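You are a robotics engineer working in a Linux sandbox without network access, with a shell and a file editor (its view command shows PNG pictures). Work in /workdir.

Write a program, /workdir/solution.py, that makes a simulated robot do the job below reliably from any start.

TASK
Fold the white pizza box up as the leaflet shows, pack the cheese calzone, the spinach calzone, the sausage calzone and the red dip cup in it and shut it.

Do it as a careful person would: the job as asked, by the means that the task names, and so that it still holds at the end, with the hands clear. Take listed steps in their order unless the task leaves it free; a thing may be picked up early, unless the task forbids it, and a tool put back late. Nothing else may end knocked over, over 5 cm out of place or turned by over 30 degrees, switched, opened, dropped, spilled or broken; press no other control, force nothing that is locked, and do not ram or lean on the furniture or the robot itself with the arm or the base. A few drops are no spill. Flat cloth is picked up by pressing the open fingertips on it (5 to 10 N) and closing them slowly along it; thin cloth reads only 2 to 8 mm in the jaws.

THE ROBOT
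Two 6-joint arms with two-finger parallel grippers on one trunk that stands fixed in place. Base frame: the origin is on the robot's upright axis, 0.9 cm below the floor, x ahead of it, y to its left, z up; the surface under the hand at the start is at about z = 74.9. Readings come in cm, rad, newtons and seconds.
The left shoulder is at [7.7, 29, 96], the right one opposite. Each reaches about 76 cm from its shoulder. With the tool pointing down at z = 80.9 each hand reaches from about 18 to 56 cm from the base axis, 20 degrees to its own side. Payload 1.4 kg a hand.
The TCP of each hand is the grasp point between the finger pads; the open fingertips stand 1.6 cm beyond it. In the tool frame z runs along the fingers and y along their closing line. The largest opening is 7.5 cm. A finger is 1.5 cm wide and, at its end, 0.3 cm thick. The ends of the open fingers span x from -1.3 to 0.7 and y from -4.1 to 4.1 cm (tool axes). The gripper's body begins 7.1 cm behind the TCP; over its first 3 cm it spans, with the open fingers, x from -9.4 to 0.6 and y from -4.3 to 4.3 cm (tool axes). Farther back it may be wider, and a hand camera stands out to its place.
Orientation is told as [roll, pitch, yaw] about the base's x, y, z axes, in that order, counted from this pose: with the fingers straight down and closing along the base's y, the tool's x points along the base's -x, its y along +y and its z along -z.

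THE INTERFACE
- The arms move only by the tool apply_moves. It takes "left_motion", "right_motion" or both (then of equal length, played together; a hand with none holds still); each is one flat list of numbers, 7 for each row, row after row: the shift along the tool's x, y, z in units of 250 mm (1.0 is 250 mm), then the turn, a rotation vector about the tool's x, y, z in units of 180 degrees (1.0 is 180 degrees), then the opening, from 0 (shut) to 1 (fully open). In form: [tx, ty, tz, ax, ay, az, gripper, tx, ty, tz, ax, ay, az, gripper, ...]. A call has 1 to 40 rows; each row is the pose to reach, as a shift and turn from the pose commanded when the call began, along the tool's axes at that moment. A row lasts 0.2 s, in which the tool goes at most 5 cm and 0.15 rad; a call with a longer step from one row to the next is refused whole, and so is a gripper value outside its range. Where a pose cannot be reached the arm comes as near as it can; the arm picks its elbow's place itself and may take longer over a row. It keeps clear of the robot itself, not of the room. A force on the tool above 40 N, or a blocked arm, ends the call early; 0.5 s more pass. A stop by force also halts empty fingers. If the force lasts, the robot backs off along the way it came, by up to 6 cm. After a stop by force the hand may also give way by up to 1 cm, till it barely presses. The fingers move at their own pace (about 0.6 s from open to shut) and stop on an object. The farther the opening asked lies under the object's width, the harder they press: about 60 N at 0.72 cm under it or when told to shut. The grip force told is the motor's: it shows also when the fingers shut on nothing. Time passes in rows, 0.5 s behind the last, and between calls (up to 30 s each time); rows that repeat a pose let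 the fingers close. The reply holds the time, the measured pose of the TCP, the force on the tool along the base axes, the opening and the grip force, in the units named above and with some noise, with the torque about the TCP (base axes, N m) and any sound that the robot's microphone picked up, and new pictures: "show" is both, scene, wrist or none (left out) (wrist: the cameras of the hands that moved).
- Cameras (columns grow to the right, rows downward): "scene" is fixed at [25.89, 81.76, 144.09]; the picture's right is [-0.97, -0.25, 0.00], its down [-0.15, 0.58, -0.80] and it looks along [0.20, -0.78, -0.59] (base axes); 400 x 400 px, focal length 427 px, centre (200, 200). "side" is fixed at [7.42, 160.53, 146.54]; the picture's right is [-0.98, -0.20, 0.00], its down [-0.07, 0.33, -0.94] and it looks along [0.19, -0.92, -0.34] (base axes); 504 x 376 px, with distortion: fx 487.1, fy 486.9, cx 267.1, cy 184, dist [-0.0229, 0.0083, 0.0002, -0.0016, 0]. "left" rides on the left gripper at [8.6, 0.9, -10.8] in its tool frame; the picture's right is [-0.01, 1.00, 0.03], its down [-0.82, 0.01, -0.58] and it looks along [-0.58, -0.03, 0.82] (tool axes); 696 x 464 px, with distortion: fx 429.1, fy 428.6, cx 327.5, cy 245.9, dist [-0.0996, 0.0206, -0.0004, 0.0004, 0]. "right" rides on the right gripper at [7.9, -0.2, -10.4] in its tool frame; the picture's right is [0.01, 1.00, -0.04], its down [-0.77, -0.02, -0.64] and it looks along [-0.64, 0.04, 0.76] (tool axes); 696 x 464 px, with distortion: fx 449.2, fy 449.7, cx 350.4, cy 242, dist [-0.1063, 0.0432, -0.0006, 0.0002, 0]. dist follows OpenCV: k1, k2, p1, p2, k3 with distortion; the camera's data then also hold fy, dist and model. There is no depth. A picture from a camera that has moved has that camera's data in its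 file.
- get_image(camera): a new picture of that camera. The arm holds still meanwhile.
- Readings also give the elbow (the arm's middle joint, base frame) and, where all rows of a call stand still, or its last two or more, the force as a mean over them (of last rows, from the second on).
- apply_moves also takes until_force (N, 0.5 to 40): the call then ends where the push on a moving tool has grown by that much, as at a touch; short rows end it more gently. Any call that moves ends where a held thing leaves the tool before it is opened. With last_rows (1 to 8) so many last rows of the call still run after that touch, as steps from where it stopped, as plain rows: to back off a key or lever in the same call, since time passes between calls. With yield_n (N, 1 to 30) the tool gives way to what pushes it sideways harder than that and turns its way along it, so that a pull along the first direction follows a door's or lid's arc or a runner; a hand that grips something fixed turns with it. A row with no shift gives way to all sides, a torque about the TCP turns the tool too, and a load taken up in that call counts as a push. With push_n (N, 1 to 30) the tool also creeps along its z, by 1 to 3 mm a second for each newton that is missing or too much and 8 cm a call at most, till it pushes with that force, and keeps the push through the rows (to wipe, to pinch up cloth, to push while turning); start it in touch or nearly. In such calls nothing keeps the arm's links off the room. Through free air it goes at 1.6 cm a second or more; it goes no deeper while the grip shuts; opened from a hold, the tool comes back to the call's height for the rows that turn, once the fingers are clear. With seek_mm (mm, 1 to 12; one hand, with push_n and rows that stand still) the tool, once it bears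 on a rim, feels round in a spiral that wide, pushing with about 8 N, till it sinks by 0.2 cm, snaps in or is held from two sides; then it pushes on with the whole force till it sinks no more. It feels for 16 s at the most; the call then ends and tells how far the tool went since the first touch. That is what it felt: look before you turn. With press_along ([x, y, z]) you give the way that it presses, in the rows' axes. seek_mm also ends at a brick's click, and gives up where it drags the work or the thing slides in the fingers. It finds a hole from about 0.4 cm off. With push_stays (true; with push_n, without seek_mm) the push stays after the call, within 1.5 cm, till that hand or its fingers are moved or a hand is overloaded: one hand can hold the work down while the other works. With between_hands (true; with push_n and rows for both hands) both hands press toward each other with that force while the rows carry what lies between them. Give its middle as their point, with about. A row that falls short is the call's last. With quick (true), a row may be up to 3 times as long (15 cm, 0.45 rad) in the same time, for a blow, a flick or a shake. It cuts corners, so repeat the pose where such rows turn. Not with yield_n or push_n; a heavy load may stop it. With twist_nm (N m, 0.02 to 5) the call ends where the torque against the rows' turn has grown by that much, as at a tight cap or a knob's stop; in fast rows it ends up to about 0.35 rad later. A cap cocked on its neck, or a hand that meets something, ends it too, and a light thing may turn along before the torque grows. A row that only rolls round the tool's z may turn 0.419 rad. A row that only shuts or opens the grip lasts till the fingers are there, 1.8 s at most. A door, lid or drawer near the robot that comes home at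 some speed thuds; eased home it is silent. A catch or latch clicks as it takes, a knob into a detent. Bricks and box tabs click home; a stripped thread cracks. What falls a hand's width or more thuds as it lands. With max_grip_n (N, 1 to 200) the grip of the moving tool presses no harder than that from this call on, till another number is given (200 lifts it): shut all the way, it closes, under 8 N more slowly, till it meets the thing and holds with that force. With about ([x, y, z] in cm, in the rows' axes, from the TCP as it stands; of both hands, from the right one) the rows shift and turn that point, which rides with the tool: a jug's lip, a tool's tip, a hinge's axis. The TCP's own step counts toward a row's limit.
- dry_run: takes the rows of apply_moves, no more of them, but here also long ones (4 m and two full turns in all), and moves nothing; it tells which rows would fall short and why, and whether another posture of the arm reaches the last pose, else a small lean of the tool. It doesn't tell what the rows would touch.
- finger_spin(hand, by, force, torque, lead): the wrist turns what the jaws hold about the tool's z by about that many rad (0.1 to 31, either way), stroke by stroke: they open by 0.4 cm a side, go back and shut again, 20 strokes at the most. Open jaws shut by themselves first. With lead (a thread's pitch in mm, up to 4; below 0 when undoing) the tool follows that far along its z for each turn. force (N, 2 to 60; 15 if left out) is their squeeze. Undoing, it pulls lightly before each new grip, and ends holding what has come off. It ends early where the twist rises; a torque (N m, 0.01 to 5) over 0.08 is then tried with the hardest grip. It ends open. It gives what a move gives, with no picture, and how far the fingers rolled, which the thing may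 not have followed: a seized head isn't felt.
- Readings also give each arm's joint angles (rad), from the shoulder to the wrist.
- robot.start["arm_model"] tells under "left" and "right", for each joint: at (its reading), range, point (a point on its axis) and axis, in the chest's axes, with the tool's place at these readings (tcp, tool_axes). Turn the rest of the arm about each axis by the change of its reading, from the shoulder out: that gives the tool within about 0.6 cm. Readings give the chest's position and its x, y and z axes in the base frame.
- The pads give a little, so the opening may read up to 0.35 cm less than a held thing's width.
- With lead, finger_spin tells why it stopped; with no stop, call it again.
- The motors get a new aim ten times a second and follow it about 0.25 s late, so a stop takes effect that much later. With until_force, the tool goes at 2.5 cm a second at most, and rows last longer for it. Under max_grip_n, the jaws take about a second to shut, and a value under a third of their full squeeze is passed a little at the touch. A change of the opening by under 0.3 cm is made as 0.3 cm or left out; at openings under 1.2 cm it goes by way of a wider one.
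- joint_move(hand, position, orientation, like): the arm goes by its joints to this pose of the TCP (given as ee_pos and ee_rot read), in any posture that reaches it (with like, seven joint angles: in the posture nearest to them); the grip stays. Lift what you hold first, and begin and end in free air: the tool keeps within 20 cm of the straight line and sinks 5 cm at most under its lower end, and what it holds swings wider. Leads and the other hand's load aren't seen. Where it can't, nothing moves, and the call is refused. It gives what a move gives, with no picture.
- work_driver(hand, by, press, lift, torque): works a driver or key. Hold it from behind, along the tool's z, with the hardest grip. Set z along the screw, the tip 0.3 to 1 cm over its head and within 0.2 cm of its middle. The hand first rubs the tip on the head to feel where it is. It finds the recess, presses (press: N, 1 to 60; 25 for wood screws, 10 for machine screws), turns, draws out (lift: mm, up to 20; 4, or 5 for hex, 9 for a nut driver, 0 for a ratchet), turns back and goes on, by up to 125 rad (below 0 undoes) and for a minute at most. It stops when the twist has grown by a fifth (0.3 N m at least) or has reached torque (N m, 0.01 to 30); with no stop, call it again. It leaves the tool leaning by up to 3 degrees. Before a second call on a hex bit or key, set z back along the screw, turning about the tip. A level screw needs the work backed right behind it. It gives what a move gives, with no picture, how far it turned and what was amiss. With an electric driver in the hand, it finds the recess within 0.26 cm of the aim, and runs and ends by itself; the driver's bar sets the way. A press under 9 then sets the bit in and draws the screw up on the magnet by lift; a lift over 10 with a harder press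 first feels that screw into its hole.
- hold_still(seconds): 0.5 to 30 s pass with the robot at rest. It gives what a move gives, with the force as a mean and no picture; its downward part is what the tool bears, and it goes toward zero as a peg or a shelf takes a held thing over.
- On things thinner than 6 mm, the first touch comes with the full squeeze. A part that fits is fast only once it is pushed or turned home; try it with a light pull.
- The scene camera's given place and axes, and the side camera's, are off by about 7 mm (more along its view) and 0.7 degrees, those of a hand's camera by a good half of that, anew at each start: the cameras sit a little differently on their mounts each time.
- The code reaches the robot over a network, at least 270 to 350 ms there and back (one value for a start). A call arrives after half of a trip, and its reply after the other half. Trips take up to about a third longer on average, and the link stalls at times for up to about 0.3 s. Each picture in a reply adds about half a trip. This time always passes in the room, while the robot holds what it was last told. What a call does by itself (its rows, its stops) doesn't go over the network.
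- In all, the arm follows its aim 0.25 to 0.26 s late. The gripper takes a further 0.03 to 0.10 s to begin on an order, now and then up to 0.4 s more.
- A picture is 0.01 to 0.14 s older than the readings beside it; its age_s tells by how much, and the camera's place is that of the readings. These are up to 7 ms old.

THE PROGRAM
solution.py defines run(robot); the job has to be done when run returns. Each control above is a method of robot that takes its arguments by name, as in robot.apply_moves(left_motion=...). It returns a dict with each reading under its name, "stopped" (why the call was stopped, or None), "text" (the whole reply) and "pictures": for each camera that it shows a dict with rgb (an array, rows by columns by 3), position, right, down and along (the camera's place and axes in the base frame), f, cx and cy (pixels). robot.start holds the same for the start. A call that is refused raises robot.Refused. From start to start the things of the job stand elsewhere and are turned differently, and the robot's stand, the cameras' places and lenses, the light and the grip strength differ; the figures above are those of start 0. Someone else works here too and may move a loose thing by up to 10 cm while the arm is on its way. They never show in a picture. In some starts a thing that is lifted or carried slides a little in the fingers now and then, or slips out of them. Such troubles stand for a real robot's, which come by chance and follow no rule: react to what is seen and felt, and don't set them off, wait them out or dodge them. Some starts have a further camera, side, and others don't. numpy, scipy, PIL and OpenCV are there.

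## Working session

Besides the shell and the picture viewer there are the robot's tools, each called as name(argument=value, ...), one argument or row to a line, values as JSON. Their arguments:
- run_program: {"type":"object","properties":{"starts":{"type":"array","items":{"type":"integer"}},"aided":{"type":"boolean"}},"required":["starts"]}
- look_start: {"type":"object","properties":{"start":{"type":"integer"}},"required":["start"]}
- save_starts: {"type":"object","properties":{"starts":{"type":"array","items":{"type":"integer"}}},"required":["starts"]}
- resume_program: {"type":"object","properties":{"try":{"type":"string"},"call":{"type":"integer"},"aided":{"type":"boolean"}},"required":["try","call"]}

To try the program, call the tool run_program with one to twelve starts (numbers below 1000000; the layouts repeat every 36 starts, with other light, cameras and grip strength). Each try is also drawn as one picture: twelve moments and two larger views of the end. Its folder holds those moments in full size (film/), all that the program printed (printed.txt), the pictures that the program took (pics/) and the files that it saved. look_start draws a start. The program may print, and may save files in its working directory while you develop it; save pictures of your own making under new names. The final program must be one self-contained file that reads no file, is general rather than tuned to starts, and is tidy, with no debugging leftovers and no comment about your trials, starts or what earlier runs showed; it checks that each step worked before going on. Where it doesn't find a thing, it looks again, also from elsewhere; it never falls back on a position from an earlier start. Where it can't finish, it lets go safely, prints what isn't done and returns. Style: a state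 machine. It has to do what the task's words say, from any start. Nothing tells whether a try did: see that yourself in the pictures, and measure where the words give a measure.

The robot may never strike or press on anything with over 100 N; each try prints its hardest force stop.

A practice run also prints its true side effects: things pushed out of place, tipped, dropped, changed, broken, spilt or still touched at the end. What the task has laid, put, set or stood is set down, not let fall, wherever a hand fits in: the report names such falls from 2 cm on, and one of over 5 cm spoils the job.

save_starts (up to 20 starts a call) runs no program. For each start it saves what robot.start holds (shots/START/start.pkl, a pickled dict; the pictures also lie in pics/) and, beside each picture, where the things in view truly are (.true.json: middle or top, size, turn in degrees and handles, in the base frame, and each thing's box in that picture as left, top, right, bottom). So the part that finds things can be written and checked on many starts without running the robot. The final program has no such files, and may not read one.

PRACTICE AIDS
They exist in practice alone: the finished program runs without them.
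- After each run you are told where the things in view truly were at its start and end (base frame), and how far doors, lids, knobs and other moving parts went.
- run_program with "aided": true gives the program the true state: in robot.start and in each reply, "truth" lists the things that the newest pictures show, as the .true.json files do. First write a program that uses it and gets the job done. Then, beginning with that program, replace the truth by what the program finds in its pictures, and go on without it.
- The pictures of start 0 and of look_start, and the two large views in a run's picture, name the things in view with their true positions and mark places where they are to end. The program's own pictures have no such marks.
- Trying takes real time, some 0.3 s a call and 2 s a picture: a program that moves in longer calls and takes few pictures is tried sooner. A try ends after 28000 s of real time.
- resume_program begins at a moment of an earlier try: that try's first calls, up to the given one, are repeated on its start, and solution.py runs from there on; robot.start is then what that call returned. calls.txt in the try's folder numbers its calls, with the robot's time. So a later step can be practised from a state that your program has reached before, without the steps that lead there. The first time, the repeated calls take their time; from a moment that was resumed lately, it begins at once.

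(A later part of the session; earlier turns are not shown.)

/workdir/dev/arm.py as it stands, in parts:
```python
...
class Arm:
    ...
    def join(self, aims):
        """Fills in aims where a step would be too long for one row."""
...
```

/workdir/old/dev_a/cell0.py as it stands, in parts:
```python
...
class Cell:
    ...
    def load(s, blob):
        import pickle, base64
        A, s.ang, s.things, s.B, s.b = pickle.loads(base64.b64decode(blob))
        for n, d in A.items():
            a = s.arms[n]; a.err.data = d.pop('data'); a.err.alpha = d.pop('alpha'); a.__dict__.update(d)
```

```bash
cd /workdir; cat dev/folds.py
```

```text
def middle(name):
    """Where the middle of a panel's free edge lies along its crease."""
    outline = PANELS[name][3]
    y = apply(inv(crease(name)), np.c_[outline, np.zeros(len(outline))])[:, 1]
    return (y.min() + y.max()) / 2 + (1.5 * np.sign(y.sum()) if "wing" in name else 0)


def touch_down(arm, T, spot):
    """Lowers a fingertip until it rests lightly on what lies under it at the pose T."""
    arm.line(above(T, -0.6), step=0.8)
    arm.bear(-4 * Z, spot, 2)
    arm.accept()


class Pinch(Step):
    """Lifts a flat panel: one finger holds its parent down by the crease, the other takes the edge, the hand rolls."""

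    LEAN, PRESS, DRAW, SQUEEZE = 3.3, 24, 6.5, 18

    def __init__(self, cell, name):
        super().__init__(cell, name)
        self.depth, self.middle = depth_of(name) - CARD * (name == "inner"), middle(name)
        self.inside = 6.95 - self.depth
        places = (0, -2.5, 2.5) if name == "inner" else (0, -3, 3, -6, 6) if "side" in name else (0, -4, 4)

        def poses(*key):
            return ([self.pose(key, 7.5, -self.inside, -self.LEAN, z)[0] for z in (7, CARD / 2)]
                    + [self.pose(key, self.depth, 0, roll)[0] for roll in (key[3] / 2, key[3])])

        def mark(x):
            return lambda fore, flip, u, roll: apply(self.C, (x, u + self.middle, 0))

        self.ways = Ways(itertools.product(range(-40, 41, 10), (1, -1), places, (46, 36)),
                         lambda fore, flip, u, roll: 0.01 * abs(fore) + 0.015 * abs(u) + 0.015 * (46 - roll),
                         poses, (7.5, 7.5, 6, 6), family(name))
        self.ways.resting(mark(-1.2), lambda inland: 9 * (inland < 1))
        self.ways.resting(mark(self.depth), lambda inland: 0.35 * (np.abs(inland) < 1.6))

    def pose(self, key, width, x, roll, z=CARD / 2):
        T, spot = leaning(key[0], key[1], roll, (x, key[2] + self.middle, z), -width / 2 - 0.1)
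        return self.C @ T, spot

    def work(self, arm, key, plan):
        cell = self.cell
        self.approach(arm, plan.work.poses[0], 7.5)
        T, spot = self.pose(key, 7.5, -self.inside, -self.LEAN)
        T, (out, along) = cell.B @ T, self.H[:3, :2].T
        arm.line(above(T, 2))
        arm.settle(0.2)
        arm.line([above(T, 1), T, above(T, -0.25)], step=0.8)
        # The fingers close while they press lightly, as they would chatter under the full push.
        arm.bear(-6 * Z, spot * (1, 0.3, 1), 2)
        arm.send([arm.cmd] * 6, np.linspace(7.5, self.depth + 1.0, 7)[1:], loose=True)
        arm.bear(-self.PRESS * Z - self.DRAW / 2 * out, spot * (1, 0.3, 1))
        spot, start = self.pose(key, arm.width, 0, 0)[1], arm.pose()
        arm.jaws(0, loose=True, max_grip_n=12)
        if arm.width > self.depth - 0.8:
            rolls = np.r_[0, np.linspace(0, key[3], key[3] // 4 + 1)]
            arm.through([hinge(apply(start, spot), -along, roll * DEG) @ start for roll in rolls],
                        -self.PRESS * Z - self.DRAW * out, [spot] * len(rolls), max_grip_n=self.SQUEEZE)
        arm.jaws(min(arm.width + 0.35, 7.5), loose=True, max_grip_n=200)
        arm.accept()
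        arm.line([arm.pose()] * 2 + [above(arm.pose(), 1.2)], loose=True)
        arm.line([above(arm.pose(), 3), cell.B @ plan.work.poses[0]], width=7.5, loose=True)
        cell.ang[self.name] = 15


class Fold(Step):
    """A step in which a finger pushes a panel round its crease."""

    def swing(self, arm, start, end, pose, push, lead=20, steer=False):
        """Follows pose(angle) = (pose, fingertip, opening), each stretch from where the hand has truly got to."""
        B, H, grid = self.cell.B, self.H, np.arange(start, end + 8)
        track = np.array([apply(inv(self.C) @ T, spot) * (1, 0, 1) for T, spot, _ in map(pose, grid)])
        angle, extra, bias, stuck = start, 0.0, np.zeros(3), 0
        for _ in range(30):
            to, force = min(angle + lead, end + 4), push(angle + 5)
            poses, spots, widths = zip(*map(pose, np.linspace(angle, to, 4)[1:]))
            more = extra * unit(force)
            give = shift(*arm.GIVE * more)
            arm.through([give @ shift(*H[:3, :3] @ bias) @ B @ T for T in poses], force + more, spots, widths, hold=0)
            tip = spots[-1] * (1, arm.width / max(widths[-1], 0.1), 1)
            off = track - apply(inv(give @ H) @ arm.pose(), tip) * (1, 0, 1)
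            k = np.linalg.norm(off, axis=1).argmin()
            stuck = (stuck + 1) * (extra == 9 and grid[k] < angle + 2)
            angle, bias = grid[k], steer * np.clip(0.9 * bias + 0.5 * off[k], -0.8, 0.8)
            extra = np.clip(extra + np.clip(2.5 * (to - angle) / lead - 0.75, -1, 1.5), 0, 9)
            if angle >= end - 5 or stuck == 3:
                break
        return angle

    def passes(self, *angles):
        """The panel, with all that hangs on it, at these angles."""
        return Blocks([box_blocks(np.eye(4), {**self.cell.ang, self.name: a})[n] for a in angles for n in family(self.name)])

    def across(self, angle):
        """The direction in which a panel at this angle moves on."""
        return (self.H @ bent(angle))[:3, 2]


class Sweep(Fold):
    """Bends a lifted panel so far over, with the outer finger of the open hand, that it springs back to upright."""

    # The crease's torque (N cm) for each degree by which it is strained, and how far from the edge the fingertip bears.
    SPRING, UNDER = 0.36, 1.9

    def __init__(self, cell, name, top):
        super().__init__(cell, name)
        self.top, self.start, self.depth, self.middle = top, cell.ang[name], depth_of(name), middle(name)
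        self.changes, self.swept = family(name), self.passes(100, 125, 150, top)

        def poses(*key):
            return [above(self.pose(key, *place)[0], z) for *place, z in
                    ((self.start, 1.2, 6), (self.start, 1.2, 0), (90, 0, 0), (90, 0, self.depth, 0), (min(top, 172), 0, 0), (80, 3.5, 6))]

        self.ways = Ways(itertools.product(range(-40, 41, 10), (1, -1), (0, -3, 3, -6, 6), (-20, -10, -4)),
                         lambda fore, flip, u, roll: 0.005 * abs(fore) + 0.02 * abs(u) + 0.1 * (roll > -5),
                         poses, 7.5, family(name))
        self.ways.resting(lambda fore, flip, u, roll: apply(self.C, (0, u + self.middle, 0)), lambda inland: 0.15 * (inland < 2))
        self.helps = holds(18, 22, 26, 30, 34) if PANELS[name][0] == "lid" else holds(-8, -4, 0, 4, 8)

    def mismatch(self, key, places):
        return 0.04 * np.abs(apply(inv(self.C), places)[:, 1] - self.middle - key[2])

    def pose(self, key, angle, out=0.0, under=UNDER):
        """The finger bears on the panel's edge with its pad or, when the panel leans away, on its face with its tip."""
        fore, flip, u, roll = key
        if angle < 90 + roll:
            p = apply(bent(angle), (self.depth, 0, -CARD / 2))
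            p = p - bent(roll)[:3, 2] * min(under, p[2])
        else:
            p = apply(bent(angle), (self.depth - under, 0, -CARD / 2 - 0.15 * np.sin((angle - 90 - roll) * DEG)))
        T, spot = leaning(fore, flip, roll, p + (out, u + self.middle, 0), 3.75)
        return self.C @ T, spot, 7.5

    def work(self, arm, key, plan):
        cell = self.cell
        self.approach(arm, plan.work.poses[0], 7.5)
        start, out, first = cell.ang[self.name], self.H[:3, 0], 88 + key[3]
        self.stand_up(arm, key, start)
        miss = self.feel_crease(arm, key)

        def push(angle):
            return (self.C @ bent(angle))[:3, 2] * self.SPRING * np.clip(angle - start, 5, 0.4 * angle + 12) / (self.depth - self.UNDER)

        def pose(angle):
            T, spot, width = self.pose(key, angle)
            return shift(*miss + arm.GIVE * push(angle)) @ T, spot, width

        T, spot, _ = self.pose(key, first, 0.3)
        arm.accept()
        arm.line([arm.pose(), cell.B @ shift(*miss) @ T], 0.8, push=0.7 * Z - 1.5 * out, spot=spot)
        self.swing(arm, first, self.top, pose, lambda angle: cell.B[:3, :3] @ push(angle + 5), 14)
        arm.accept()
        arm.line([shift(*1.5 * out + 4 * Z) @ arm.pose(), cell.B @ plan.work.poses[-1]], 1, loose=True)
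        cell.ang[self.name] = 85

    def stand_up(self, arm, key, start):
        """Brings the finger to the panel's edge, along the table if that is low, and draws the edge up."""
        cell, out, height = self.cell, self.H[:3, 0], self.depth * np.sin(start * DEG)
        T, spot, _ = self.pose(key, start, 1.2, height)
        on_table = height < 2.6 and cell.inland(apply(cell.B @ T, spot)) > 1
        under = height if on_table else min(2.6, height - 0.45)
        T = cell.B @ self.pose(key, start, 1.2, under)[0]
        arm.line(above(T, under + 2))
        arm.settle(0.5)
        if on_table:
            touch_down(arm, T, spot)
        else:
            arm.line(T, step=0.8)
            arm.settle(0.2)
        arm.line(cell.B @ self.pose(key, start, 0, under)[0], 0.4, push=-np.interp(start, (30, 60), (5, 0)) * out - on_table * Z, spot=spot)
        if start < 70:
            self.swing(arm, start, 85, lambda a: self.pose(key, a, np.interp(a, (35, 70), (0, -0.4)), under),
                       lambda a: self.across(a) * np.interp(a - start, (0, 50), (1.5, 3)) - out * np.interp(a, (35, 70), (6.5, 0)))

    def feel_crease(self, arm, key):
        """Runs the fingertip down the panel to the table; tells how far from its known place the hand feels the crease."""
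        out = self.H[:3, 0]
        T, spot, _ = self.pose(key, 90, 0.3, self.depth)
        T = self.cell.B @ T
        if self.cell.inland(apply(T, spot)) < 1.5:
            return np.zeros(3)
        arm.accept()
        arm.line([above(T, 2), above(T, -0.8)], 0.7, push=-2.5 * out - 3 * Z, spot=spot)
        gap = max(apply(inv(self.H) @ arm.pose(), spot)[0], 0)
        arm.nudge(-(gap + 0.3) * out - 0.2 * Z, 0.4, push=-6 * out - 3 * Z, spot=spot, hold=2)
        miss = apply(inv(self.H) @ arm.pose(), spot) + (6 * arm.GIVE - CARD / 2, 0, 3 * arm.GIVE + CARD / 2)
        return self.C[:3, :3] @ np.clip(miss * (1, 0, 1), -1.3, 1.3)


def overhang(R, way):
    """How far the shut fingers stand out in this level direction beyond their tip."""
    S = moved(frame(R), finger_spheres(0))
    up, ahead = S[:, 2] - S[:, 2].min(), S[:, :3] @ way + S[:, 3]
    return ahead[up < 4].max() - ahead[up < 0.4].max()


def touching(T, block, away):
    """The tool pose, moved away until its shut fingers just touch the block."""
    s = np.arange(-0.5, 7, 0.05)
    hit = np.nonzero(Blocks([block]).gap(moved(T, finger_spheres(0)) + s[:, None, None] * np.r_[away, 0]) < 0)[0]
    return shift(*away * (s[hit[-1]] if len(hit) else 0)) @ T


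class Ear(Fold):
    """Bends an ear of a raised side in with the shut fingers."""

    def __init__(self, cell, name, top):
        super().__init__(cell, name)
        self.top, self.start, self.angles, self.side = top, cell.ang[name], dict(cell.ang), PANELS[name][0]
        self.depth, self.middle = depth_of(name), middle(name)
        face = {a: (self.C @ bent(a))[:3, 2] for a in (self.start, 0, 50, 100, top)}
        self.tips = [apply(self.C @ bent(a), (self.depth - 1.7, self.middle, -out)) + z * Z for a, out, z in
                     ((self.start, 2.5, 5), (self.start, 2.5, -1), (45, 0.5, -1), (90, 0.5, 0), (top, 0.5, 0), (70, 0.5, 5))]

        def cost(*key):
            R = STANCES[key]
            return 0.004 * key[0] + 0.2 * overhang(R, face[top]) + 0.03 * sum(overhang(R, face[a]) for a in (0, 50, 100))

        def poses(*key):
            back = face[self.start] * overhang(STANCES[key], face[self.start])
            return [placed(STANCES[key], tip - back * (k < 2)) for k, tip in enumerate(self.tips)]

        self.ways = Ways([key for key, R in STANCES.items() if overhang(R, face[top]) < 1.5 and overhang(R, face[0]) < 2.2],
                         cost, poses, 0, family(self.side))
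        self.helps, self.swept = holds(-8, 0, 8, 18, 26), self.passes(45, 90, 120, top)

    def mismatch(self, key, places):
        return 9 * (np.linalg.norm(places[:, :2] - self.tips[4][:2], axis=1) < 7)

    def pose(self, key, angle, out=0.0):
        P = self.C @ bent(angle)
        tip = apply(P, (self.depth - np.interp(angle, (40, 100), (1.3, 1.9)), self.middle, 0))
        away = unit(P[:3, 2] * (-1, -1, 0))
        T = touching(placed(STANCES[key], tip - np.interp(angle, (40, 100), (1.4, 0.5)) * Z),
                     box_blocks(np.eye(4), {**self.angles, self.name: angle})[self.name], away)
        return shift(*away * out) @ T, TIP, 0

    def work(self, arm, key, plan):
        cell, up = self.cell, shift(*5 * self.C[:3, 1] * np.sign(self.C[2, 1]))
        self.approach(arm, up @ self.pose(key, self.start, 1.3)[0], 0)
        start = cell.ang[self.name]
        first = self.pose(key, start, 1.5)[0]
        arm.line([cell.B @ up @ first, cell.B @ first], step=1)
        arm.settle(0.2)
        self.swing(arm, start - 10, self.top, lambda a: self.pose(key, a),
                   lambda a: self.across(a) * 0.007 * max(a, 20), 28)
        back = [cell.B @ self.pose(key, a)[0] for a in np.linspace(self.top, 0.55 * self.top - 15, 7)]
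        arm.accept()
        arm.line(back)
        arm.rise(6)
        cell.ang[self.name] = 0.55 * self.top


class Roll(Fold):
    """Raises the front wall, rolls the inner wall over the front ears and presses its tabs home.

    The hand's path is told by the inner wall's slope, the sum of the three creases' angles.
    """

    HEEL = np.array([-9.0, 0, -7.1])
    STATION = (40.5, 9, 177)

    def __init__(self, cell):
        super().__init__(cell, "front")
        front, bend = cell.ang["front"], cell.ang["rim"] + cell.ang["inner"]
        self.start = front + bend
        self.fronts = (front, front + 8, max(front + 10, 76))
        self.slopes = np.add(self.fronts, (bend, max(bend + 15, 35), max(bend + 15, 50)))
        self.level = max(self.slopes[-1], 172)

        def poses(*key):
            return ([above(self.carried(key, a, out)[0], z) for a, out, z in ((self.start, 1.5, 5), (self.start, 1.5, 0), (120, 0, 0))]
                    + [self.rolled(key, a)[0] for a in (180, 268)] + [self.heeled(key, 31)])

        self.ways = Ways([(fore * s, s, u * s) for fore in range(-30, 11, 10) for s in (1, -1) for u in (3.5, 5)],
                         lambda fore, flip, u: 0.005 * abs(fore) + 0.02 * abs(u), poses, (0, 0, 0, 5, 5, 2), PANELS)
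        self.ways.resting(lambda fore, flip, u: apply(self.C, (12.5, u, 0)), lambda inland: 0.2 * (inland < 1.5) + 0.3 * (np.abs(inland) < 1.5))
        self.helps = holds(1, 4)

    def mismatch(self, key, places):
        return 0.02 * np.abs(places[:, 0])

    def straddled(self, key, slope, front, reach, lean, gap=None, out=0.0):
        """One finger is this far along the inner wall; the other is shut on it, or backs the front wall at a gap."""
        rim = np.interp(slope, (20, 60, 200, 270), (0, 12, 14, 70))
        P = bent(front) @ shift(5.31, 0, 0) @ bent(rim) @ shift(0.68, 0, 0) @ bent(slope - front - rim)
        p = apply(P, (reach, 0, -0.3))
        if slope < 95 - lean:
            edge, along = apply(P, (5.27, 0, -0.3)), bent(95 - lean)[:3, 0]
            p = edge - along * min(5.27 - reach, edge[2] / along[2])
        width = 0 if gap is None else np.clip((5.31 * np.cos(front * DEG) + gap - p[0]) / np.cos(lean * DEG), 1.3, 7.5)
        T, spot = leaning(key[0], key[1], -lean, p + (out, key[2], 0), -width / 2 - 0.1)
        return self.C @ T, spot, width

    def carried(self, key, a, out=0.0):
        return self.straddled(key, a, np.interp(a, self.slopes, self.fronts), np.interp(a, (100, 150), (3.4, 3.7)),
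                              np.interp(a, (90, 175), (35, 26)), np.interp(a, (110, 150), (0, 1.2)) if a > 110 else None, out)

    def rolled(self, key, a):
        return self.straddled(key, a, np.interp(a, (180, 230), (77, 86)), np.interp(a, (235, 260), (3.6, 3.3)),
                              np.interp(a, (180, 200, 240), (30, 17, 0)), 0.1)

    def heeled(self, key, tilt):
        return self.C @ leaning(tilt * key[1], key[1], 0, (-0.34, key[2], 2.6))[0]

    def work(self, arm, key, plan):
        cell = self.cell
        self.approach(arm, plan.work.poses[0], self.carried(key, self.start)[2])
        self.get_under(arm, key)
        cell.clicks = 0
        if self.raise_wall(arm, key):
            cell.ang["front"] = 48
            if self.roll_over(arm, key):
                self.press_home(arm)
        self.let_go(arm)

    def get_under(self, arm, key):
        """Brings the fingertip under the inner wall, along the table if its edge is low."""
        cell, out = self.cell, self.H[:3, 0]
        T, spot, _ = self.carried(key, self.start)
        height, T = apply(T, spot)[2], cell.B @ T
        inland = cell.inland(apply(T, spot) + 1.5 * out)
        if height > 1 or inland < 1:
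            T = above(T, 0 if height > 1 else -0.5 if inland < -1.5 else 0.2)
            arm.line(shift(*1.8 * out if self.start < 110 else -1.5 * self.across(self.start)) @ T)
            arm.settle(0.3)
            arm.line(T)
            return
        T = shift(*1.5 * out - height * Z) @ T
        arm.line(above(T, 2))
        arm.settle(0.5)
        touch_down(arm, T, spot)
        high = lowest(moved(arm.pose(), finger_spheres(arm.width))) + 0.12 - cell.table
        arm.offset = arm.offset @ shift(0, 0, 0.6 * np.clip(high, -0.7, 0.7))
        arm.nudge(-1.7 * out, 0.4, push=-5 * out - Z, spot=spot)

    def raise_wall(self, arm, key):
        """Lifts the inner wall, and with it the front wall, and lays it level; tells whether that worked."""
        def push(a):
            here, there = (apply(self.cell.B @ T, spot) for T, spot, _ in (self.carried(key, a), self.carried(key, a + 8)))
            return unit(there - here) * np.interp(a, (150, 178), (3, 7)) - self.H[:3, 0] * np.interp(a, (20, 90), (3.5, 0))

        return self.swing(arm, self.start, self.level, lambda a: self.carried(key, a), push, steer=True) > 150

    def roll_over(self, arm, key):
        """Draws the outer finger up to the front wall and rolls the inner wall down; tells whether the jaws hold both."""
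        B = self.cell.B
        rows = np.linspace((self.level, 76, 3.7, 26, 1.2), (self.level + 4, 77, 3.6, 30, 0.1), 6)
        poses, spots, widths = zip(*(self.straddled(key, *row) for row in rows))
        arm.through([B @ T for T in poses], -7 * Z, spots, widths)
        if self.swing(arm, self.level, 258, lambda a: self.rolled(key, a),
                      lambda a: -Z * np.interp(a, (215, 250), (9, 4)), steer=True) < 235:
            return False
        arm.accept()
        arm.line([B @ self.heeled(key, key[0] * key[1])] * 3, width=1.25, loose=True)
        arm.line([B @ self.heeled(key, t) for t in np.linspace(key[0] * key[1], 29, 8)], turn=0.07, loose=True)
        return 0.55 < arm.width < 2

    def press_home(self, arm):
        """A firm squeeze brings the tabs over their slots; when the jaws open, the heel of the hand drives them in."""
        for force in (22, 25, 27, 29, 31, 31):
            for width in (0.3, 1.3):
                arm.jaws(width, 4, loose=True)
                arm.bear(-force * Z, self.HEEL)
            if self.cell.clicks >= 2:
                break

    def let_go(self, arm):
        arm.bear((0, 0, 0))
        arm.jaws(max(arm.width, 5), loose=True)
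        arm.rise(8)


class Latch(Roll):
    """Presses the tabs home where the front wall stays rolled without their having clicked."""

    def __init__(self, cell):
        Step.__init__(self, cell, "front")
        self.ways = Ways([(0, s, u * s) for s in (1, -1) for u in (2, 3.5, 5)], lambda fore, flip, u: 0.02 * abs(u),
                         lambda *key: [above(self.heeled(key, 29), z) for z in (6, 0)], 4, PANELS)
        self.helps = holds(1, 4)

    def work(self, arm, key, plan):
        self.approach(arm, plan.work.poses[0], 4)
        arm.line(self.cell.B @ above(plan.work.poses[1], 0.8), step=1)
        arm.settle(0.3)
        self.press_home(arm)
        self.let_go(arm)
```

```bash
cd /workdir; cat dev/lid.py; cat dev/x3.py; cat tools/lg.py; cat ln
```

```text
def lid_slope(cell):
    """The direction in which the lid's far edge lies from the back crease."""
    return cell.ang["back"] + 0.79 * cell.ang["lid"]


class LidStep(Step):
    """Work on the lid, while the other hand holds the base down between the food."""

    STATION = (40, 7, 178)

    def __init__(self, cell):
        super().__init__(cell, "lid")
        self.C = crease("back")
        food = moved(inv(cell.B), np.vstack([f.spheres(cell.table) for f in cell.food]))
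        spots = np.array([[(x, y, CARD / 2, 0)] for x in np.arange(-6, 6.1, 0.5) for y in np.arange(-3, 1.1, 0.5)])
        self.spot = apply(inv(crease("front")), spots[gap_between(spots, food).argmax(), 0, :3])
        self.helps = Ways(itertools.product(range(-30, 31, 10), (1, -1)), lambda fore, flip: 0.005 * abs(fore),
                          self.helping, 0, family("back"), 0.2)

    def helping(self, fore, flip):
        return [crease("front") @ leaning(fore, flip, -18, self.spot + z * Z)[0] for z in (0, 7)]

    def hold(self, choice):
        self.approach(choice.arm, choice.poses[-1], 0)
        T = self.cell.B @ choice.poses[-2]
        choice.arm.line(above(T, 3.5))
        choice.arm.settle(0.3)
        press(choice.arm, T, 14)


class LiftLid(LidStep):
    """Lifts the lid and the back wall by a wing, so that they stay high enough for a finger to get under them."""

    def __init__(self, cell):
        super().__init__(cell)
        self.ways = Ways(itertools.product((1, -1), (29, 26), (1, -1), (-20, 0), (0, 10, 20, 35)),
                         lambda wing, y, flip, first, last: 0.02 * (29 - y) + 0.004 * (first + 20) + 0.01 * (35 - last),
                         lambda *key: [above(self.pose(key, 0), 5)] + [self.pose(key, t) for t in (0, 0.5, 1)], 3.5, PANELS)

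    def pose(self, key, share):
        name = "wing+" if key[0] > 0 else "wing-"
        place = apply(unfold({"back": share * (50 + key[4] / 2), name: 92})[name], (12.1 * key[0], key[1], 0))
        lean = np.interp(share, (0, 1), key[3:])
        return aim(place, (0, np.tan(lean * DEG), -1), (0, key[2], 0), np.array([0, 0, 0.8]))

    def work(self, arm, key, plan):
        cell = self.cell
        self.approach(arm, plan.work.poses[0], 3.5)
        arm.line(cell.B @ self.pose(key, 0), step=1)
        arm.settle(0.3)
        arm.jaws(0, 6, max_grip_n=8)
        if arm.width < 0.08:
            raise Fault("the wing is not between the fingers")
        for a, b in ((0, 1), (1, 0.5)):
            arm.line([cell.B @ self.pose(key, t) for t in np.linspace(a, b, 10)[1:]], step=2.5, loose=True)
        arm.jaws(3.5, max_grip_n=200)
        arm.rise(0, -6 * arm.pose()[:3, 2])
        cell.ang["back"] = 16


class ShutLid(LidStep):
    """Swings the lid over with shut fingers, tucks its flap in with the other hand and presses it home.

    The hand's path is told by the lid's slope, the sum of the two creases' angles.
    """

    def __init__(self, cell):
        slope = lid_slope(cell)
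        self.start = start = min(slope / 0.93, 135) - 15 * (slope > 45)
        super().__init__(cell)

        def poses(*key):
            return ([above(self.pose(key, start, 3), z) for z in (7, 0)]
                    + [self.pose(key, a) for a in (60, 100, 140, 183) if a > start])

        self.ways = Ways(itertools.product(range(-30, 31, 10), (1, -1), (-4, 0, 4), (13, 11.5, 10)),
                         lambda fore, flip, u, reach: 0.004 * abs(fore) + 0.02 * abs(u) + 0.03 * (13 - reach),
                         poses, 0, PANELS)

    def helping(self, fore, flip):
        return ([self.tucking((fore, flip), *place) for place in ((1.5, 5.8), (-4, 7.5), (-0.5, 4))]
                + super().helping(fore, flip) * int(self.start < 100))

    def tucking(self, key, depth, height):
        return crease("front") @ leaning(*key, -40, (-depth, 0, height))[0]

    def pose(self, key, angle, out=0.0):
        lean, back = np.interp(angle, (100, 180), (40, 15)), min(0.8 * angle, 90)
        # The fingers rub down the upright lid as they push it, which keeps the box from tipping.
        reach = np.interp(angle, (70, 100, 150), (15.8, key[3] + 3, key[3]))
        P = bent(back) @ shift(5.3, 0, 0) @ bent(angle - back)
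        p = apply(P, (reach, 0, -0.3))
        if angle < 95 - lean:
            edge, along = apply(P, (20.3, 0, -0.3)), bent(95 - lean)[:3, 0]
            p = edge - along * min(20.3 - reach, edge[2] / along[2] - np.clip(edge[2] - 1.5, 0, 1))
        return self.C @ leaning(key[0], key[1], -lean, p + (out, key[2], 0))[0]

    def follow(self, arm, key, start, end, step=2.5, force=0.0):
        angles = np.linspace(start, end, int(abs(end - start) / 5) + 2)[1:]
        arm.accept()
        arm.line([self.cell.B @ self.pose(key, a) for a in angles], step, push=-force * Z)

    def hold(self, choice):
        if self.start < 100:
            super().hold(choice)

    def work(self, arm, key, plan):
        cell, helper = self.cell, arm.other
        self.approach(arm, plan.work.poses[0], 0)
        self.get_under(arm, key)
        if self.start < 100:
            self.follow(arm, key, self.start, 105)
            helper.rise(0, -9 * helper.pose()[:3, 2])
            cell.ang.update(back=80, lid=25)
        helper.go(cell.B @ plan.help.poses[1], 0)
        helper.line([cell.B @ self.tucking(plan.help.key, depth, 4) for depth in (-2, -0.5)], step=1)
        self.follow(arm, key, max(self.start, 105), 150, 1.5)
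        helper.line([cell.B @ self.tucking(plan.help.key, *place) for place in ((-3, 4.5), (-4, 7.5))])
        helper.settle(0.3)
        self.follow(arm, key, 150, 166, 1.2)
        cell.ang.update(back=90, lid=74)
        self.tuck(arm, key, plan.help.key)
        for angle in (177, 180, 183):
            self.follow(arm, key, angle - 3, angle, 0.4, 4)
        arm.bear(-15 * Z)
        self.follow(arm, key, 180, 135)
        cell.box.loosen(1, 2)

    def get_under(self, arm, key):
        """Brings the fingertips under the lid's far edge, along the table if that is low."""
        cell, out = self.cell, self.H[:3, 0]
        T = cell.B @ self.pose(key, self.start, 3)
        tip = apply(T, corner(T[:3, :3]))
        on_table = tip[2] < cell.table + 0.6 and cell.inland(tip) > 1
        arm.line(above(T, 2 * on_table))
        arm.settle(0.3)
        if on_table:
            touch_down(arm, above(T, cell.table - tip[2]), TIP)
            arm.nudge(0.3 * Z)
        arm.line(shift(*-3 * out) @ arm.target(), 0.5)

    def tuck(self, arm, key, grip):
        """The other hand pushes the flap in over the front wall and goes down with it."""
        helper, B = arm.other, self.cell.B
        for height, start, end in ((7.5, 166, 168), (6.6, 168, 172), (5.8, 172, 175)):
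            helper.line(B @ self.tucking(grip, 1.3, height), step=0.5, push=4 * B[:3, 1])
            self.follow(arm, key, start, end, 0.4, 4 * (end > 170))
        helper.line([B @ self.tucking(grip, depth, 6.6) for depth in (0, -4)])
MAXFAULT = 3
Job.VISITS.update({State.SIDES: 14, State.EARS: 14, State.FRONT: 6, State.FLAPS: 14, State.PACK: 10, State.SHUT: 6, State.CHECK: 2})
CHEAT = True
"""python3 tools/lg.py RUN a b [panel or thing ...]: hand in the (believed at step start) box frame, true box shift"""
import pickle,glob,sys,numpy as np,zlib
for m in 'head kin cam box solid see'.split(): exec(open(f'/workdir/dev/{m}.py').read())
TRUE=eval(open('/workdir/dev/dev.py').read().split('TRUE = ')[1].split('}')[0]+'}')
d=sorted(glob.glob(f'/workdir/runs/{sys.argv[1]}*'))[0]; L=pickle.load(open(d+'/log.pkl','rb')); tru={}; b=None
ch={h:Chain(h,pickle.load(open('/workdir/shots/18/start.pkl','rb'))['arm_model'][h]) for h in SIDE}; er={h:Errors(ch[h]) for h in SIDE}; st=None
f=lambda v,n=1:','.join(f'{x:.{n}f}' for x in v)
for e in L:
    o=e['out']
    for t in o.get('truth',[]):
        n=t['name'].replace('white pizza box ','')
        if n=='white pizza box': b=level(*t['centre'][:2],t['yaw'],t['centre'][2]); tilt=t['tilt']
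        else: tru[TRUE.get(n,n.split()[0])]=t
    if st and int(sys.argv[2])<=e['n']<=int(sys.argv[3]):
        A,E,K=pickle.loads(zlib.decompress(st))[:3]
        for h in [k[:-7] for k in e['kw'] if 'motion' in k]:
            er[h].weights=E[h]; T=inv(K['B'])@er[h].true(pose_of(o[h+'_ee_pos'],o[h+'_ee_rot']))@A[h]['offset']; M=inv(b0)@b
            print(e['n'],h[0],'<'.join(e['tag'].split('<')[:2])[:18],f(apply(T,TIP)),'F',f(K['B'][:3,:3].T@o[h+'_contact_force'],0),f"w{o[h+'_grip_width']} g{o[h+'_gripper_force']:.0f}",'box',f(M[:2,3]),f'{yaw_of(M)/DEG:.0f}',f't{tilt}'*(tilt>0),
                  *['-' if n not in tru else f"{tru[n]['now']:.0f}" if 'now' in tru[n] else f(apply(inv(b),tru[n]['centre']))+f"/{tru[n]['yaw']:.0f}/{tru[n]['tilt']}" for n in sys.argv[4:]],(o['stopped'] or '')[:70])
    if 'state' in e: st=e['state']; b0=b
#!/bin/bash
# ./ln RUN [grep] : notes
for d in /workdir/runs/$1*; do echo "== ${d##*/}"; grep -E "${2:-.}" $d/notes.txt | cut -c1-${3:-190}; done
```

```bash
cd /workdir; for r in 13 8 9 1 6; do echo "== $r"; grep -nE 'PACK|Carry|Rake|FAULT|END' runs/085_start$r/notes.txt 2>/dev/null | tail -22 | cut -c1-200; done; ls runs | tail -20
```

```text
== 13
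30:[488] 471 Carry cup [ 51. -42.] r(340,0,-10,0,0,26) v0.96 to [5.1 5.5]-120 w5.33 d[-0.  0. -0.] seen [5.3 5.3] 0.2 true [5.4 5.6 1.5] 0
31:[499] 488 Carry calzone [57. 43.] l(0,-7,-30,0,0,2) v0.71 to [ 5.1 -3.1]90 seen [-11.7 -30.5] 0.4 true [-12.3 -30.4   0.9] 0
32:[499] FAULT PACK left arm: stopped in row 4 (left hand): the held thing left the tool; the commanded pose is now the measured o
35:[520] 511 Carry calzone [57. 43.] l(0,-7,-30,0,0,2) v0.71 to [ 5.1 -3.1]90 seen [-12.7 -30.4] 0.6 true [-12.8 -30.3   0.9] 0
36:[520] FAULT PACK left arm: stopped in row 2 (left hand): the held thing left the tool; the commanded pose is now the measured o
38:[545] 532 Carry calzone [58. 43.] l(0,-14,-35,0,0,2) v0.69 to [ 5.1 -3.1]90 w4.75 d[-0.   0.   0.1] seen [ 5. -3.] 1.0 true [ 4.7 -3.8  1.2] 0
39:[562] 545 Carry calzone [ 63. -51.] r(0,-14,-40,0,0,2) v0.57 to [-5.1  3.3]-90 w0.0 d[ 0.1 -0.   0. ] seen [-5.   3.2] 1.0 true [5.4 5.6 1.5] 0
40:[576] 562 Carry calzone [38. 18.] l(0,0,-10,-5,0,2) v0.19 to [ 5.1 -3.1]90 w4.8 d[-0.1 -0.  -0.2] seen [ 4.9 -1.8] 0.2 true [ 4.8 -2.6  1.2] 0
41:[577] 576 Rake che [24. 35.] l(300,11,1.5,30,0,90) v1.31 true [25. 34.] -105.0 [25. 34.] -105.0
42:[584] 577 Rake che [24. 34.] l(300,11,1.5,30,0,90) v1.32 true [25. 34.] -105.0 [30. 24.] -146.0
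43:[591] 584 Rake che [29. 24.] l(60,11,1.5,15,60,90) v0.97 true [30. 24.] -146.0 [36. 34.] -144.0
44:[607] 591 Carry calzone [35. 34.] l(180,0,-5,0,0,0) v0.77 to [-3.1 -5. ]0 w4.78 d[-0.1 -0.  -0.2] seen [-2.9 -5. ] 1.0 true [-2.5 -4.9  1.2] 0
45:[614] END PACK faults 2 cpu 152
== 8
3:[44] 36 Rake che [23. 37.] l(320,6,1.5,42,330,90) v1.21 true [24. 37.] 95.0 [30. 33.] 95.0
4:[61] 44 Carry calzone [29. 33.] l(180,0,0,0,0,33) v0.20 to [0. 3.]-90 w4.82 d[ 0.1  0.  -0.1] seen [0.1 3.1] 0.4 true [-0.   2.9  1.1] 0
5:[77] 61 Carry calzone [28.  2.] r(0,0,-5,0,0,0) v0.79 to [-16.3  43.6]-117 w4.82 d[ 0.1 -0.  -0.3] seen [-16.   43.9] 0.2 true [-16.4  44.1   0.8] 0
31:[515] 498 Carry cup [ 16. -53.] r(0,0,-20,0,0,27) v0.70 to [5.1 5.5]-90 w5.41 d[ 0.  -0.   0.7] seen [5.3 6. ] 0.2 true [4.9 6.4 1.4] 0
32:[533] 515 Carry calzone [ 42. -39.] r(0,-14,-40,0,0,4) v0.57 to [-5.1  3.3]-90 w4.85 d[-0.1  0.   0.3] seen [-5.3  2.8] 0.8 true [-5.2  3.8  1.1] 0
33:[555] 533 Carry calzone [ 41. -56.] r(0,0,-35,0,-1.2,3) v0.36 to [ 5.1 -3.1]-90 w0.0 d[-0.1 -0.   1.2] seen [ 5.2 -3. ] 1.0 true [4.9 6.4 1.4] 0
34:[576] 555 Carry calzone [61. 16.] l(0,14,-25,5,0,1) v0.09 to [-3.1 -5. ]180 w4.88 d[-0.1 -0.  -0.2] seen [-3.3 -5. ] 1.0 true [-3.3 -4.9  1.1] 0
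41:[644] FAULT SHUT the box has moved
45:[686] FAULT SHUT right arm: stopped in row 17 (right hand): the force on the tool passed its limit at 40 N (the readings are fr
46:[699] FAULT RECOVER the box is not in sight
47:[710] FAULT RECOVER the box is not in sight
48:[710] END SHUT faults 3 cpu 211
== 9
3:[30] FAULT SIDES right arm: stopped in row 9 (right hand): the force on the tool passed its limit at 40 N (the readings are fro
8:[107] 97 Carry calzone [29. 37.] l(180,0,0,0,0,1) v0.97 to [  4.3 -34.7]5 w4.73 d[-0.1  0.   0.2] seen [ 16.6 -22.6] 0.2 true [ 10.3 -27.8   0.9] 0
9:[107] FAULT SIDES left arm: stopped in row 9 (left hand): the held thing left the tool; the commanded pose is now the measured o
15:[200] 184 Carry calzone [35. 42.] l(180,0,0,0,0,1) v0.98 to [ -3.8 -35.5]32 w4.9 d[ 0.1 -0.  -0.2] seen [ -4.  -35.4] 0.2 true [ -4.  -35.1   0.9] 0
36:[543] 528 Carry calzone [32. 52.] l(180,0,-5,0,0,2) v0.73 to [ 5.1 -3.1]90 w4.9 d[ 0.3  0.  -0.3] seen [ 5.1 -3.3] 0.3 true [ 5.1 -2.9  1.2] 0
37:[561] 543 Carry cup [ 32. -34.] r(300,0,-20,0,0,17) v0.77 to [5.1 5.5]-30 w5.39 d[-0.1  0.1  0.1] seen [5.2 5.5] 0.7 true [5.1 5.4 1.5] 0
38:[573] 561 Carry calzone [42. 51.] l(180,0,-5,0,0,0) v0.77 to [-3.1 -5. ]0 w4.9 d[ 0.4  0.  -0.2] seen [  2.4 -35.5] 0.2 true [ -1.  -28.4   0.9] 0
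39:[573] FAULT PACK left arm: stopped in row 5 (left hand): the held thing left the tool; the commanded pose is now the measured o
41:[584] END PACK faults 3 cpu 136
== 1
26:[448] 447 Carry cup [ 30. -40.] r(260,0,-15,0,0,29) v0.86 to [5.1 5.5]-30 seen [ 3.4 55.6] 0.3 true [ 2.9 55.6  1.1] 0
27:[459] 448 Carry calzone [28. 39.] l(0,7,0,0,0,4) v0.82 to [3.1 5.5]180 seen [ 14.4 -23. ] 0.2 true [ 14.1 -23.2   0.8] 0
28:[459] FAULT PACK left arm: stopped in row 7 (left hand): the held thing left the tool; the commanded pose is now the measured o
31:[497] 482 Carry calzone [29. 40.] l(0,0,0,0,0,4) v0.86 to [3.1 5.5]180 w4.9 d[ 0.1 -0.  -0.1] seen [3.2 5.6] 0.2 true [3.4 5.5 1.2] 0
32:[516] 497 Carry calzone [ 60. -38.] r(0,14,-40,0,0,3) v0.60 to [ 5.1 -3.1]-90 w4.84 d[ 0.   0.  -0.3] seen [ 5.  -3.4] 1.0 true [ 4.9 -3.9  1.2] 0
33:[533] 516 Carry cup [ 37. -39.] r(60,0,-25,0,0,21) v0.65 to [-5.1  5.3]180 w5.47 d[-0.  -0.  -0.2] seen [-5.7  4.4] 0.4 true [-5.3  4.7  1.5] 0
34:[551] 533 Carry calzone [36. 20.] l(180,14,20,0,0,3) v0.53 to [ 5.1 -3.1]-90 w4.86 d[-0.1 -0.  -0.2] seen [ 5.2 -3.1] 0.2 true [ 4.6 -3.4  1.2] 0
35:[561] 551 Rake spi [69. 30.] l(160,17,1.5,51,150,270) v1.63 true [69. 30.] 45.0 [52. 36.] 45.0
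36:[575] 561 Carry calzone [52. 36.] l(0,0,-5,0,0,1) v0.77 to [-3.1 -5. ]180 w4.88 d[ 0.1 -0.  -0.2] seen [-3.5 -4.9] 0.2 true [-3.5 -4.9  1.4] 4
44:[659] FAULT SHUT the box does not look as it should
51:[710] FAULT SHUT the box does not look as it should
53:[722] END SHUT faults 3 cpu 200
== 6
4:[70] 62 Carry calzone [55. 15.] l(0,0,-40,0,0,7) v0.24 to [ -2.9 -37.2]145 seen [  1.7 -28.9] 1.4 true [  0.7 -29.6   0.8] 0
5:[70] FAULT SIDES left arm: stopped in row 2 (left hand): the held thing left the tool; the commanded pose is now the measured o
7:[96] 82 Carry calzone [40. 22.] l(0,0,-40,0,0,3) v0.22 to [ -2.8 -37.1]145 w4.79 d[-0.   0.  -0.1] seen [ -3.1 -37.2] 1.0 true [ -2.8 -37.5   0.8] 0
8:[116] 96 Carry calzone [57. 16.] l(0,0,-30,0,0,29) v0.02 to [0. 3.]150 w4.71 d[0.2 0.  0.5] seen [0. 3.] 1.0 true [-0.2  2.5  1.1] 0
9:[131] 116 Carry calzone [ 43. -14.] r(0,0,-5,0,0,0) v0.65 to [-19.6  34.5]-125 w4.9 d[-0.   0.  -0.3] seen [-19.1  34.7] 0.2 true [-19.   35.    0.8] 0
39:[581] 572 Carry calzone [ 47. -51.] r(0,-14,-40,0,0,6) v0.57 to [-5.1  3.3]-90 seen [-4.2 65.5] 1.2 true [-4.3 66.2  0.8] 0
40:[581] FAULT PACK right arm: stopped in row 7 (right hand): the held thing left the tool; the commanded pose is now the measured
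42:[611] 594 Carry calzone [ 46. -51.] r(0,-7,-25,0,0,4) v0.67 to [3.1 5.5]180 w5.02 d[-0.1  0.  -0.3] seen [2.4 5.5] 0.5 true [3.2 5.6 1.1] 0
43:[631] 611 Carry calzone [ 45. -65.] r(180,14,-45,0,0,2) v0.55 to [ 5.1 -3.1]90 w4.83 d[ 0.   0.  -0.1] seen [ 5.1 -3.2] 1.0 true [ 5.1 -2.9  1.1] 0
44:[650] 631 Carry calzone [62. 22.] l(0,0,-30,5,0,1) v0.44 to [-3.1 -5. ]180 w4.9 d[-0.1  0.  -0.1] seen [-3.4 -4.8] 1.0 true [-2.9 -5.7  1.1] 0
45:[670] 650 Carry cup [ 26. -59.] r(20,0,-35,0,0,11) v0.61 to [-5.1  5.3]-120 w5.28 d[ 0.   0.  -0.2] seen [-4.8  5.5] 0.3 true [-5.   5.4  1.4] 0
54:[734] FAULT SHUT the box has moved
56:[746] END SHUT faults 3 cpu 241
083_start28
083_start3
083_start30
083_start33
083_start8
084_start15
085_start0
085_start1
085_start13
085_start19
085_start3
085_start31
085_start32
085_start35
085_start5
085_start6
085_start8
085_start9
086_start32
087_start32
```

```bash
cd /workdir; export OMP_NUM_THREADS=1; cat > tools/pk.py <<'E'
"""python3 tools/pk.py RUN a b : raw hand z, width, force, rows"""
import pickle,glob,sys,numpy as np
d=sorted(glob.glob(f'/workdir/runs/{sys.argv[1]}*'))[0]; L=pickle.load(open(d+'/log.pkl','rb'))
f=lambda v,n=1:','.join(f'{x:.{n}f}' for x in v)
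for e in L:
    o=e['out']
    if int(sys.argv[2])<=e['n']<=int(sys.argv[3]):
        for h in [k[:-7] for k in e['kw'] if 'motion' in k]:
            print(e['n'],h[0],'<'.join(e['tag'].split('<')[:2])[:16],len(e['kw'][h+'_motion'])//7,f(o[h+'_ee_pos'],2),f(np.degrees(o[h+'_ee_rot']),0),'F',f(o[h+'_contact_force'],0),f"w{o[h+'_grip_width']} g{o[h+'_gripper_force']:.1f}",e['kw'].get('max_grip_n',''),(o['stopped'] or '')[11:55],o.get('heard') or '')
E
python3 tools/pk.py 085_start13 489 499;echo; python3 tools/pk.py 085_start13 512 520; echo; python3 tools/pk.py 085_start13 533 556; echo;  python3 tools/pk.py 085_start8 534 548; echo; python3 tools/pk.py 085_start1 449 459; echo; python3 tools/pk.py 085_start6 573 581;  echo; python3 tools/pk.py 085_start6 63 70
```

```text
489 r go<park 25 27.63,-44.37,97.07 2,-11,-30 F 4,-1,1 w7.5 g0.2   
490 l go<carry 14 58.07,36.28,83.44 -7,-31,88 F -8,0,0 w7.5 g0.0   
491 l line<pick 7 58.56,43.31,80.54 -7,-32,89 F -8,-2,0 w7.5 g0.0   
492 l settle<pick 2 58.53,42.98,80.18 -7,-31,89 F -8,-1,0 w7.5 g0.1   
493 l line<pick 6 58.31,42.94,77.12 -6,-31,88 F -0,1,3 w7.5 g0.0   
494 l settle<pick 2 58.57,43.07,77.29 -7,-32,89 F -8,-1,2 w7.5 g0.1   
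495 l line<touch_down 4 58.48,43.07,76.41 -7,-32,88 F -2,-1,4 w7.5 g0.1   
496 l bear<touch_down 3 58.43,43.10,76.27 -7,-32,89 F 0,-0,8 w7.5 g0.0   
497 l line<pick 3 59.04,43.18,77.48 -8,-32,89 F -4,-0,-0 w7.5 g0.1   
498 l pick<carry 9 59.03,43.45,77.76 -8,-32,89 F -1,-2,2 w4.5 g1.9 4  
499 l line<pick 9 58.94,43.45,80.28 -7,-32,89 F 1,-0,-1 w0.95 g0.0  row 4 (left hand): the held thing left the t 

512 l go<carry 14 58.24,35.37,83.09 -7,-31,87 F -8,1,0 w7.5 g0.0   
513 l line<pick 8 58.99,42.82,80.30 -7,-31,89 F -10,-0,0 w7.5 g0.1   
514 l line<pick 6 58.82,42.75,77.04 -6,-31,88 F -1,-1,2 w7.5 g0.1   
515 l settle<pick 2 59.14,42.87,77.34 -7,-32,88 F -8,0,1 w7.5 g0.1   
516 l line<touch_down 4 59.16,42.98,76.48 -7,-32,88 F -6,-1,4 w7.5 g0.0   
517 l bear<touch_down 3 59.12,43.00,76.35 -7,-32,88 F -1,-1,8 w7.5 g0.1   
518 l line<pick 3 59.67,42.94,77.43 -8,-32,89 F -6,0,-1 w7.5 g0.1   
519 l pick<carry 9 59.86,43.07,77.87 -8,-32,89 F -2,-1,0 w4.3 g2.3 4  
520 l line<pick 9 59.95,43.16,78.84 -8,-33,89 F 0,0,-1 w1.35 g0.1  row 2 (left hand): the held thing left the t 

533 l go<carry 14 57.53,35.06,82.49 -7,-36,81 F -8,1,2 w7.47 g0.1   
534 l line<pick 8 59.54,43.03,80.36 -8,-37,83 F -7,-1,1 w7.47 g0.1   
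535 l line<pick 6 59.55,43.00,77.29 -7,-37,82 F 1,-0,2 w7.47 g0.0   
536 l line<touch_down 3 59.50,42.98,76.50 -7,-37,82 F -0,-1,3 w7.47 g0.0   
537 l bear<touch_down 3 59.43,42.93,76.34 -7,-37,81 F 1,-2,9 w7.47 g0.0   
538 l line<pick 3 59.58,43.13,76.76 -7,-37,82 F -6,-1,1 w7.47 g0.1   
539 l pick<carry 9 59.59,43.07,76.84 -7,-37,82 F 2,0,-0 w4.95 g10.4 4  
540 l line<pick 10 59.54,42.98,84.61 -7,-37,82 F -1,-0,-4 w4.75 g5.2   
541 l go<bring 36 39.33,16.86,84.70 3,-34,-107 F 0,2,1 w4.75 g5.4   
542 l line<put 2 39.56,16.78,83.51 3,-34,-107 F 0,1,2 w4.75 g5.6   
543 l line<put 10 39.65,16.83,76.83 4,-34,-108 F -1,0,2 w4.75 g6.1   
544 l jaws<put 3 39.71,16.76,76.85 4,-35,-108 F 0,-0,2 w5.95 g0.0 200  
545 l line<rise 10 39.79,16.61,85.88 4,-35,-108 F 1,0,-2 w5.95 g0.1   
546 l go<park 24 28.37,45.00,96.88 1,-13,30 F 4,1,2 w7.5 g0.0   
547 r go<carry 13 55.41,-49.91,81.66 2,-44,-15 F -4,2,1 w7.5 g0.0   
548 r line<pick 7 63.19,-52.09,79.93 3,-44,-15 F -8,3,0 w7.5 g0.1   
549 r settle<pick 2 63.33,-52.13,80.19 3,-44,-15 F -9,2,1 w7.5 g0.1   
550 r line<pick 6 63.33,-52.01,76.93 2,-44,-15 F 1,-1,3 w7.5 g0.0   
551 r settle<pick 2 63.48,-52.00,77.19 2,-44,-15 F 6,-4,-2 w7.5 g0.0   
552 r line<touch_down 4 63.39,-52.06,76.79 2,-44,-15 F -2,-0,5 w7.5 g0.1   
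553 r bear<touch_down 3 63.35,-52.08,76.65 2,-44,-15 F -1,-1,9 w7.5 g0.0   
554 r line<pick 3 63.41,-52.19,77.15 2,-44,-15 F 4,-2,-2 w7.5 g0.0   
555 r pick<carry 9 63.40,-52.17,77.03 2,-44,-15 F -0,0,0 w4.22 g0.1 4  
556 r line<pick 9 63.49,-52.04,85.37 2,-44,-15 F -1,-0,-3 w0.0 g44.1   

534 r go<carry 40 34.52,-62.14,83.39 1,-35,40 F -1,2,1 w7.49 g0.0   
535 r go<carry 1 34.45,-61.96,83.30 1,-35,41 F -1,2,0 w7.49 g0.0   
536 r line<pick 7 39.40,-57.01,80.62 0,-35,40 F 4,-5,-1 w7.49 g0.0   
537 r settle<pick 2 39.06,-56.64,79.99 1,-35,39 F 1,-3,1 w7.49 g0.0   
538 r settle<pick 2 39.19,-56.68,80.26 1,-35,39 F -4,4,-1 w7.49 g0.0   
539 r settle<pick 2 39.22,-56.67,80.15 1,-35,39 F -0,-1,2 w7.49 g0.0   
540 r line<pick 5 39.29,-56.79,77.54 1,-35,39 F -0,-1,2 w7.49 g0.1   
541 r settle<pick 2 39.21,-56.63,77.01 1,-35,39 F -1,1,2 w7.49 g0.2   
542 r line<touch_down 3 39.14,-56.56,76.57 2,-35,39 F -3,1,5 w7.49 g0.1   
543 r bear<touch_down 3 39.09,-56.57,76.55 2,-35,38 F -0,1,5 w7.49 g0.1   
544 r line<pick 3 39.44,-56.85,77.62 0,-35,40 F 2,-4,-2 w7.49 g0.0   
545 r pick<carry 9 39.51,-57.02,78.15 -0,-35,40 F -0,0,-1 w3.37 g0.4 4  
546 r line<pick 9 39.26,-56.56,85.39 0,-35,39 F -0,-1,-3 w0.0 g28.3   
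547 r go<bring 38 38.82,17.13,86.46 -1,-35,88 F -1,-1,-0 w0.0 g27.7   
548 r line<put 3 38.04,16.35,84.00 1,-33,87 F -0,0,2 w0.0 g28.2   

449 r go<park 14 27.24,-43.95,96.75 0,-8,-30 F 1,1,-3 w7.51 g0.0   
450 l go<carry 8 27.16,37.50,84.02 1,-1,61 F 0,0,2 w7.49 g0.0   
451 l line<pick 8 28.14,39.98,78.00 1,-1,60 F -3,-3,2 w7.49 g0.1   
452 l settle<pick 2 28.48,40.16,78.10 1,-1,60 F -3,-3,1 w7.49 g0.2   
453 l line<pick 6 28.55,40.26,75.22 0,-1,59 F 1,0,2 w7.49 g0.0   
454 l settle<pick 2 28.57,40.06,75.16 1,-1,60 F 0,0,2 w7.49 g0.0   
455 l line<touch_down 3 28.51,40.08,74.65 1,-1,60 F -1,0,8 w7.47 g0.1   
456 l bear<touch_down 3 28.52,40.04,74.65 1,-1,60 F -2,0,8 w7.45 g0.1   
457 l line<pick 3 28.44,40.04,74.97 1,-1,60 F 3,2,-3 w7.49 g0.0   
458 l pick<carry 9 28.49,40.09,74.93 1,-1,60 F -1,0,1 w5.17 g2.7 4  
459 l line<pick 9 28.41,39.99,81.74 1,-1,60 F -0,-0,-2 w2.83 g0.0  row 7 (left hand): the held thing left the t 

573 r go<carry 19 38.67,-52.92,80.12 5,-39,11 F 0,-1,3 w7.49 g0.0   
574 r line<pick 8 46.53,-50.53,78.26 5,-39,12 F -5,2,2 w7.49 g0.0   
575 r settle<pick 2 46.84,-50.77,78.48 5,-39,12 F -3,2,2 w7.49 g0.2   
576 r line<pick 6 46.59,-50.60,75.47 5,-39,12 F -0,-1,2 w7.49 g0.0   
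577 r line<touch_down 3 46.62,-50.65,74.85 5,-39,12 F -2,-1,4 w7.49 g0.1   
578 r bear<touch_down 3 46.58,-50.69,74.78 5,-39,12 F -1,0,8 w7.49 g0.1   
579 r line<pick 3 46.67,-50.60,74.94 5,-39,12 F 1,0,-3 w7.49 g0.0   
580 r pick<carry 9 46.59,-50.71,74.92 5,-39,12 F -1,1,0 w4.86 g6.8 4  
581 r line<pick 10 46.77,-50.80,80.67 5,-39,12 F -2,-1,0 w3.0 g0.1  row 7 (right hand): the held thing left the  

63 l go<carry 16 53.92,23.91,81.13 3,-39,-78 F -6,-0,1 w7.49 g0.1   
64 l line<pick 8 55.37,15.47,79.34 3,-40,-80 F -7,2,2 w7.49 g0.2   
65 l line<pick 6 55.32,15.47,76.31 3,-40,-80 F -1,0,2 w7.49 g0.1   
66 l line<touch_down 3 54.99,15.55,75.40 2,-39,-79 F -2,1,4 w7.49 g0.0   
67 l bear<touch_down 3 54.95,15.52,75.27 2,-39,-79 F -0,2,10 w7.49 g0.0   
68 l line<pick 3 55.98,15.50,76.27 4,-40,-80 F -2,0,0 w7.49 g0.0   
69 l pick<carry 9 56.16,15.21,76.68 4,-41,-81 F -0,0,0 w4.33 g2.2 4  
70 l line<pick 9 55.93,15.20,78.18 4,-41,-80 F -0,-1,-1 w2.01 g0.1  row 2 (left hand): the held thing left the t 
```

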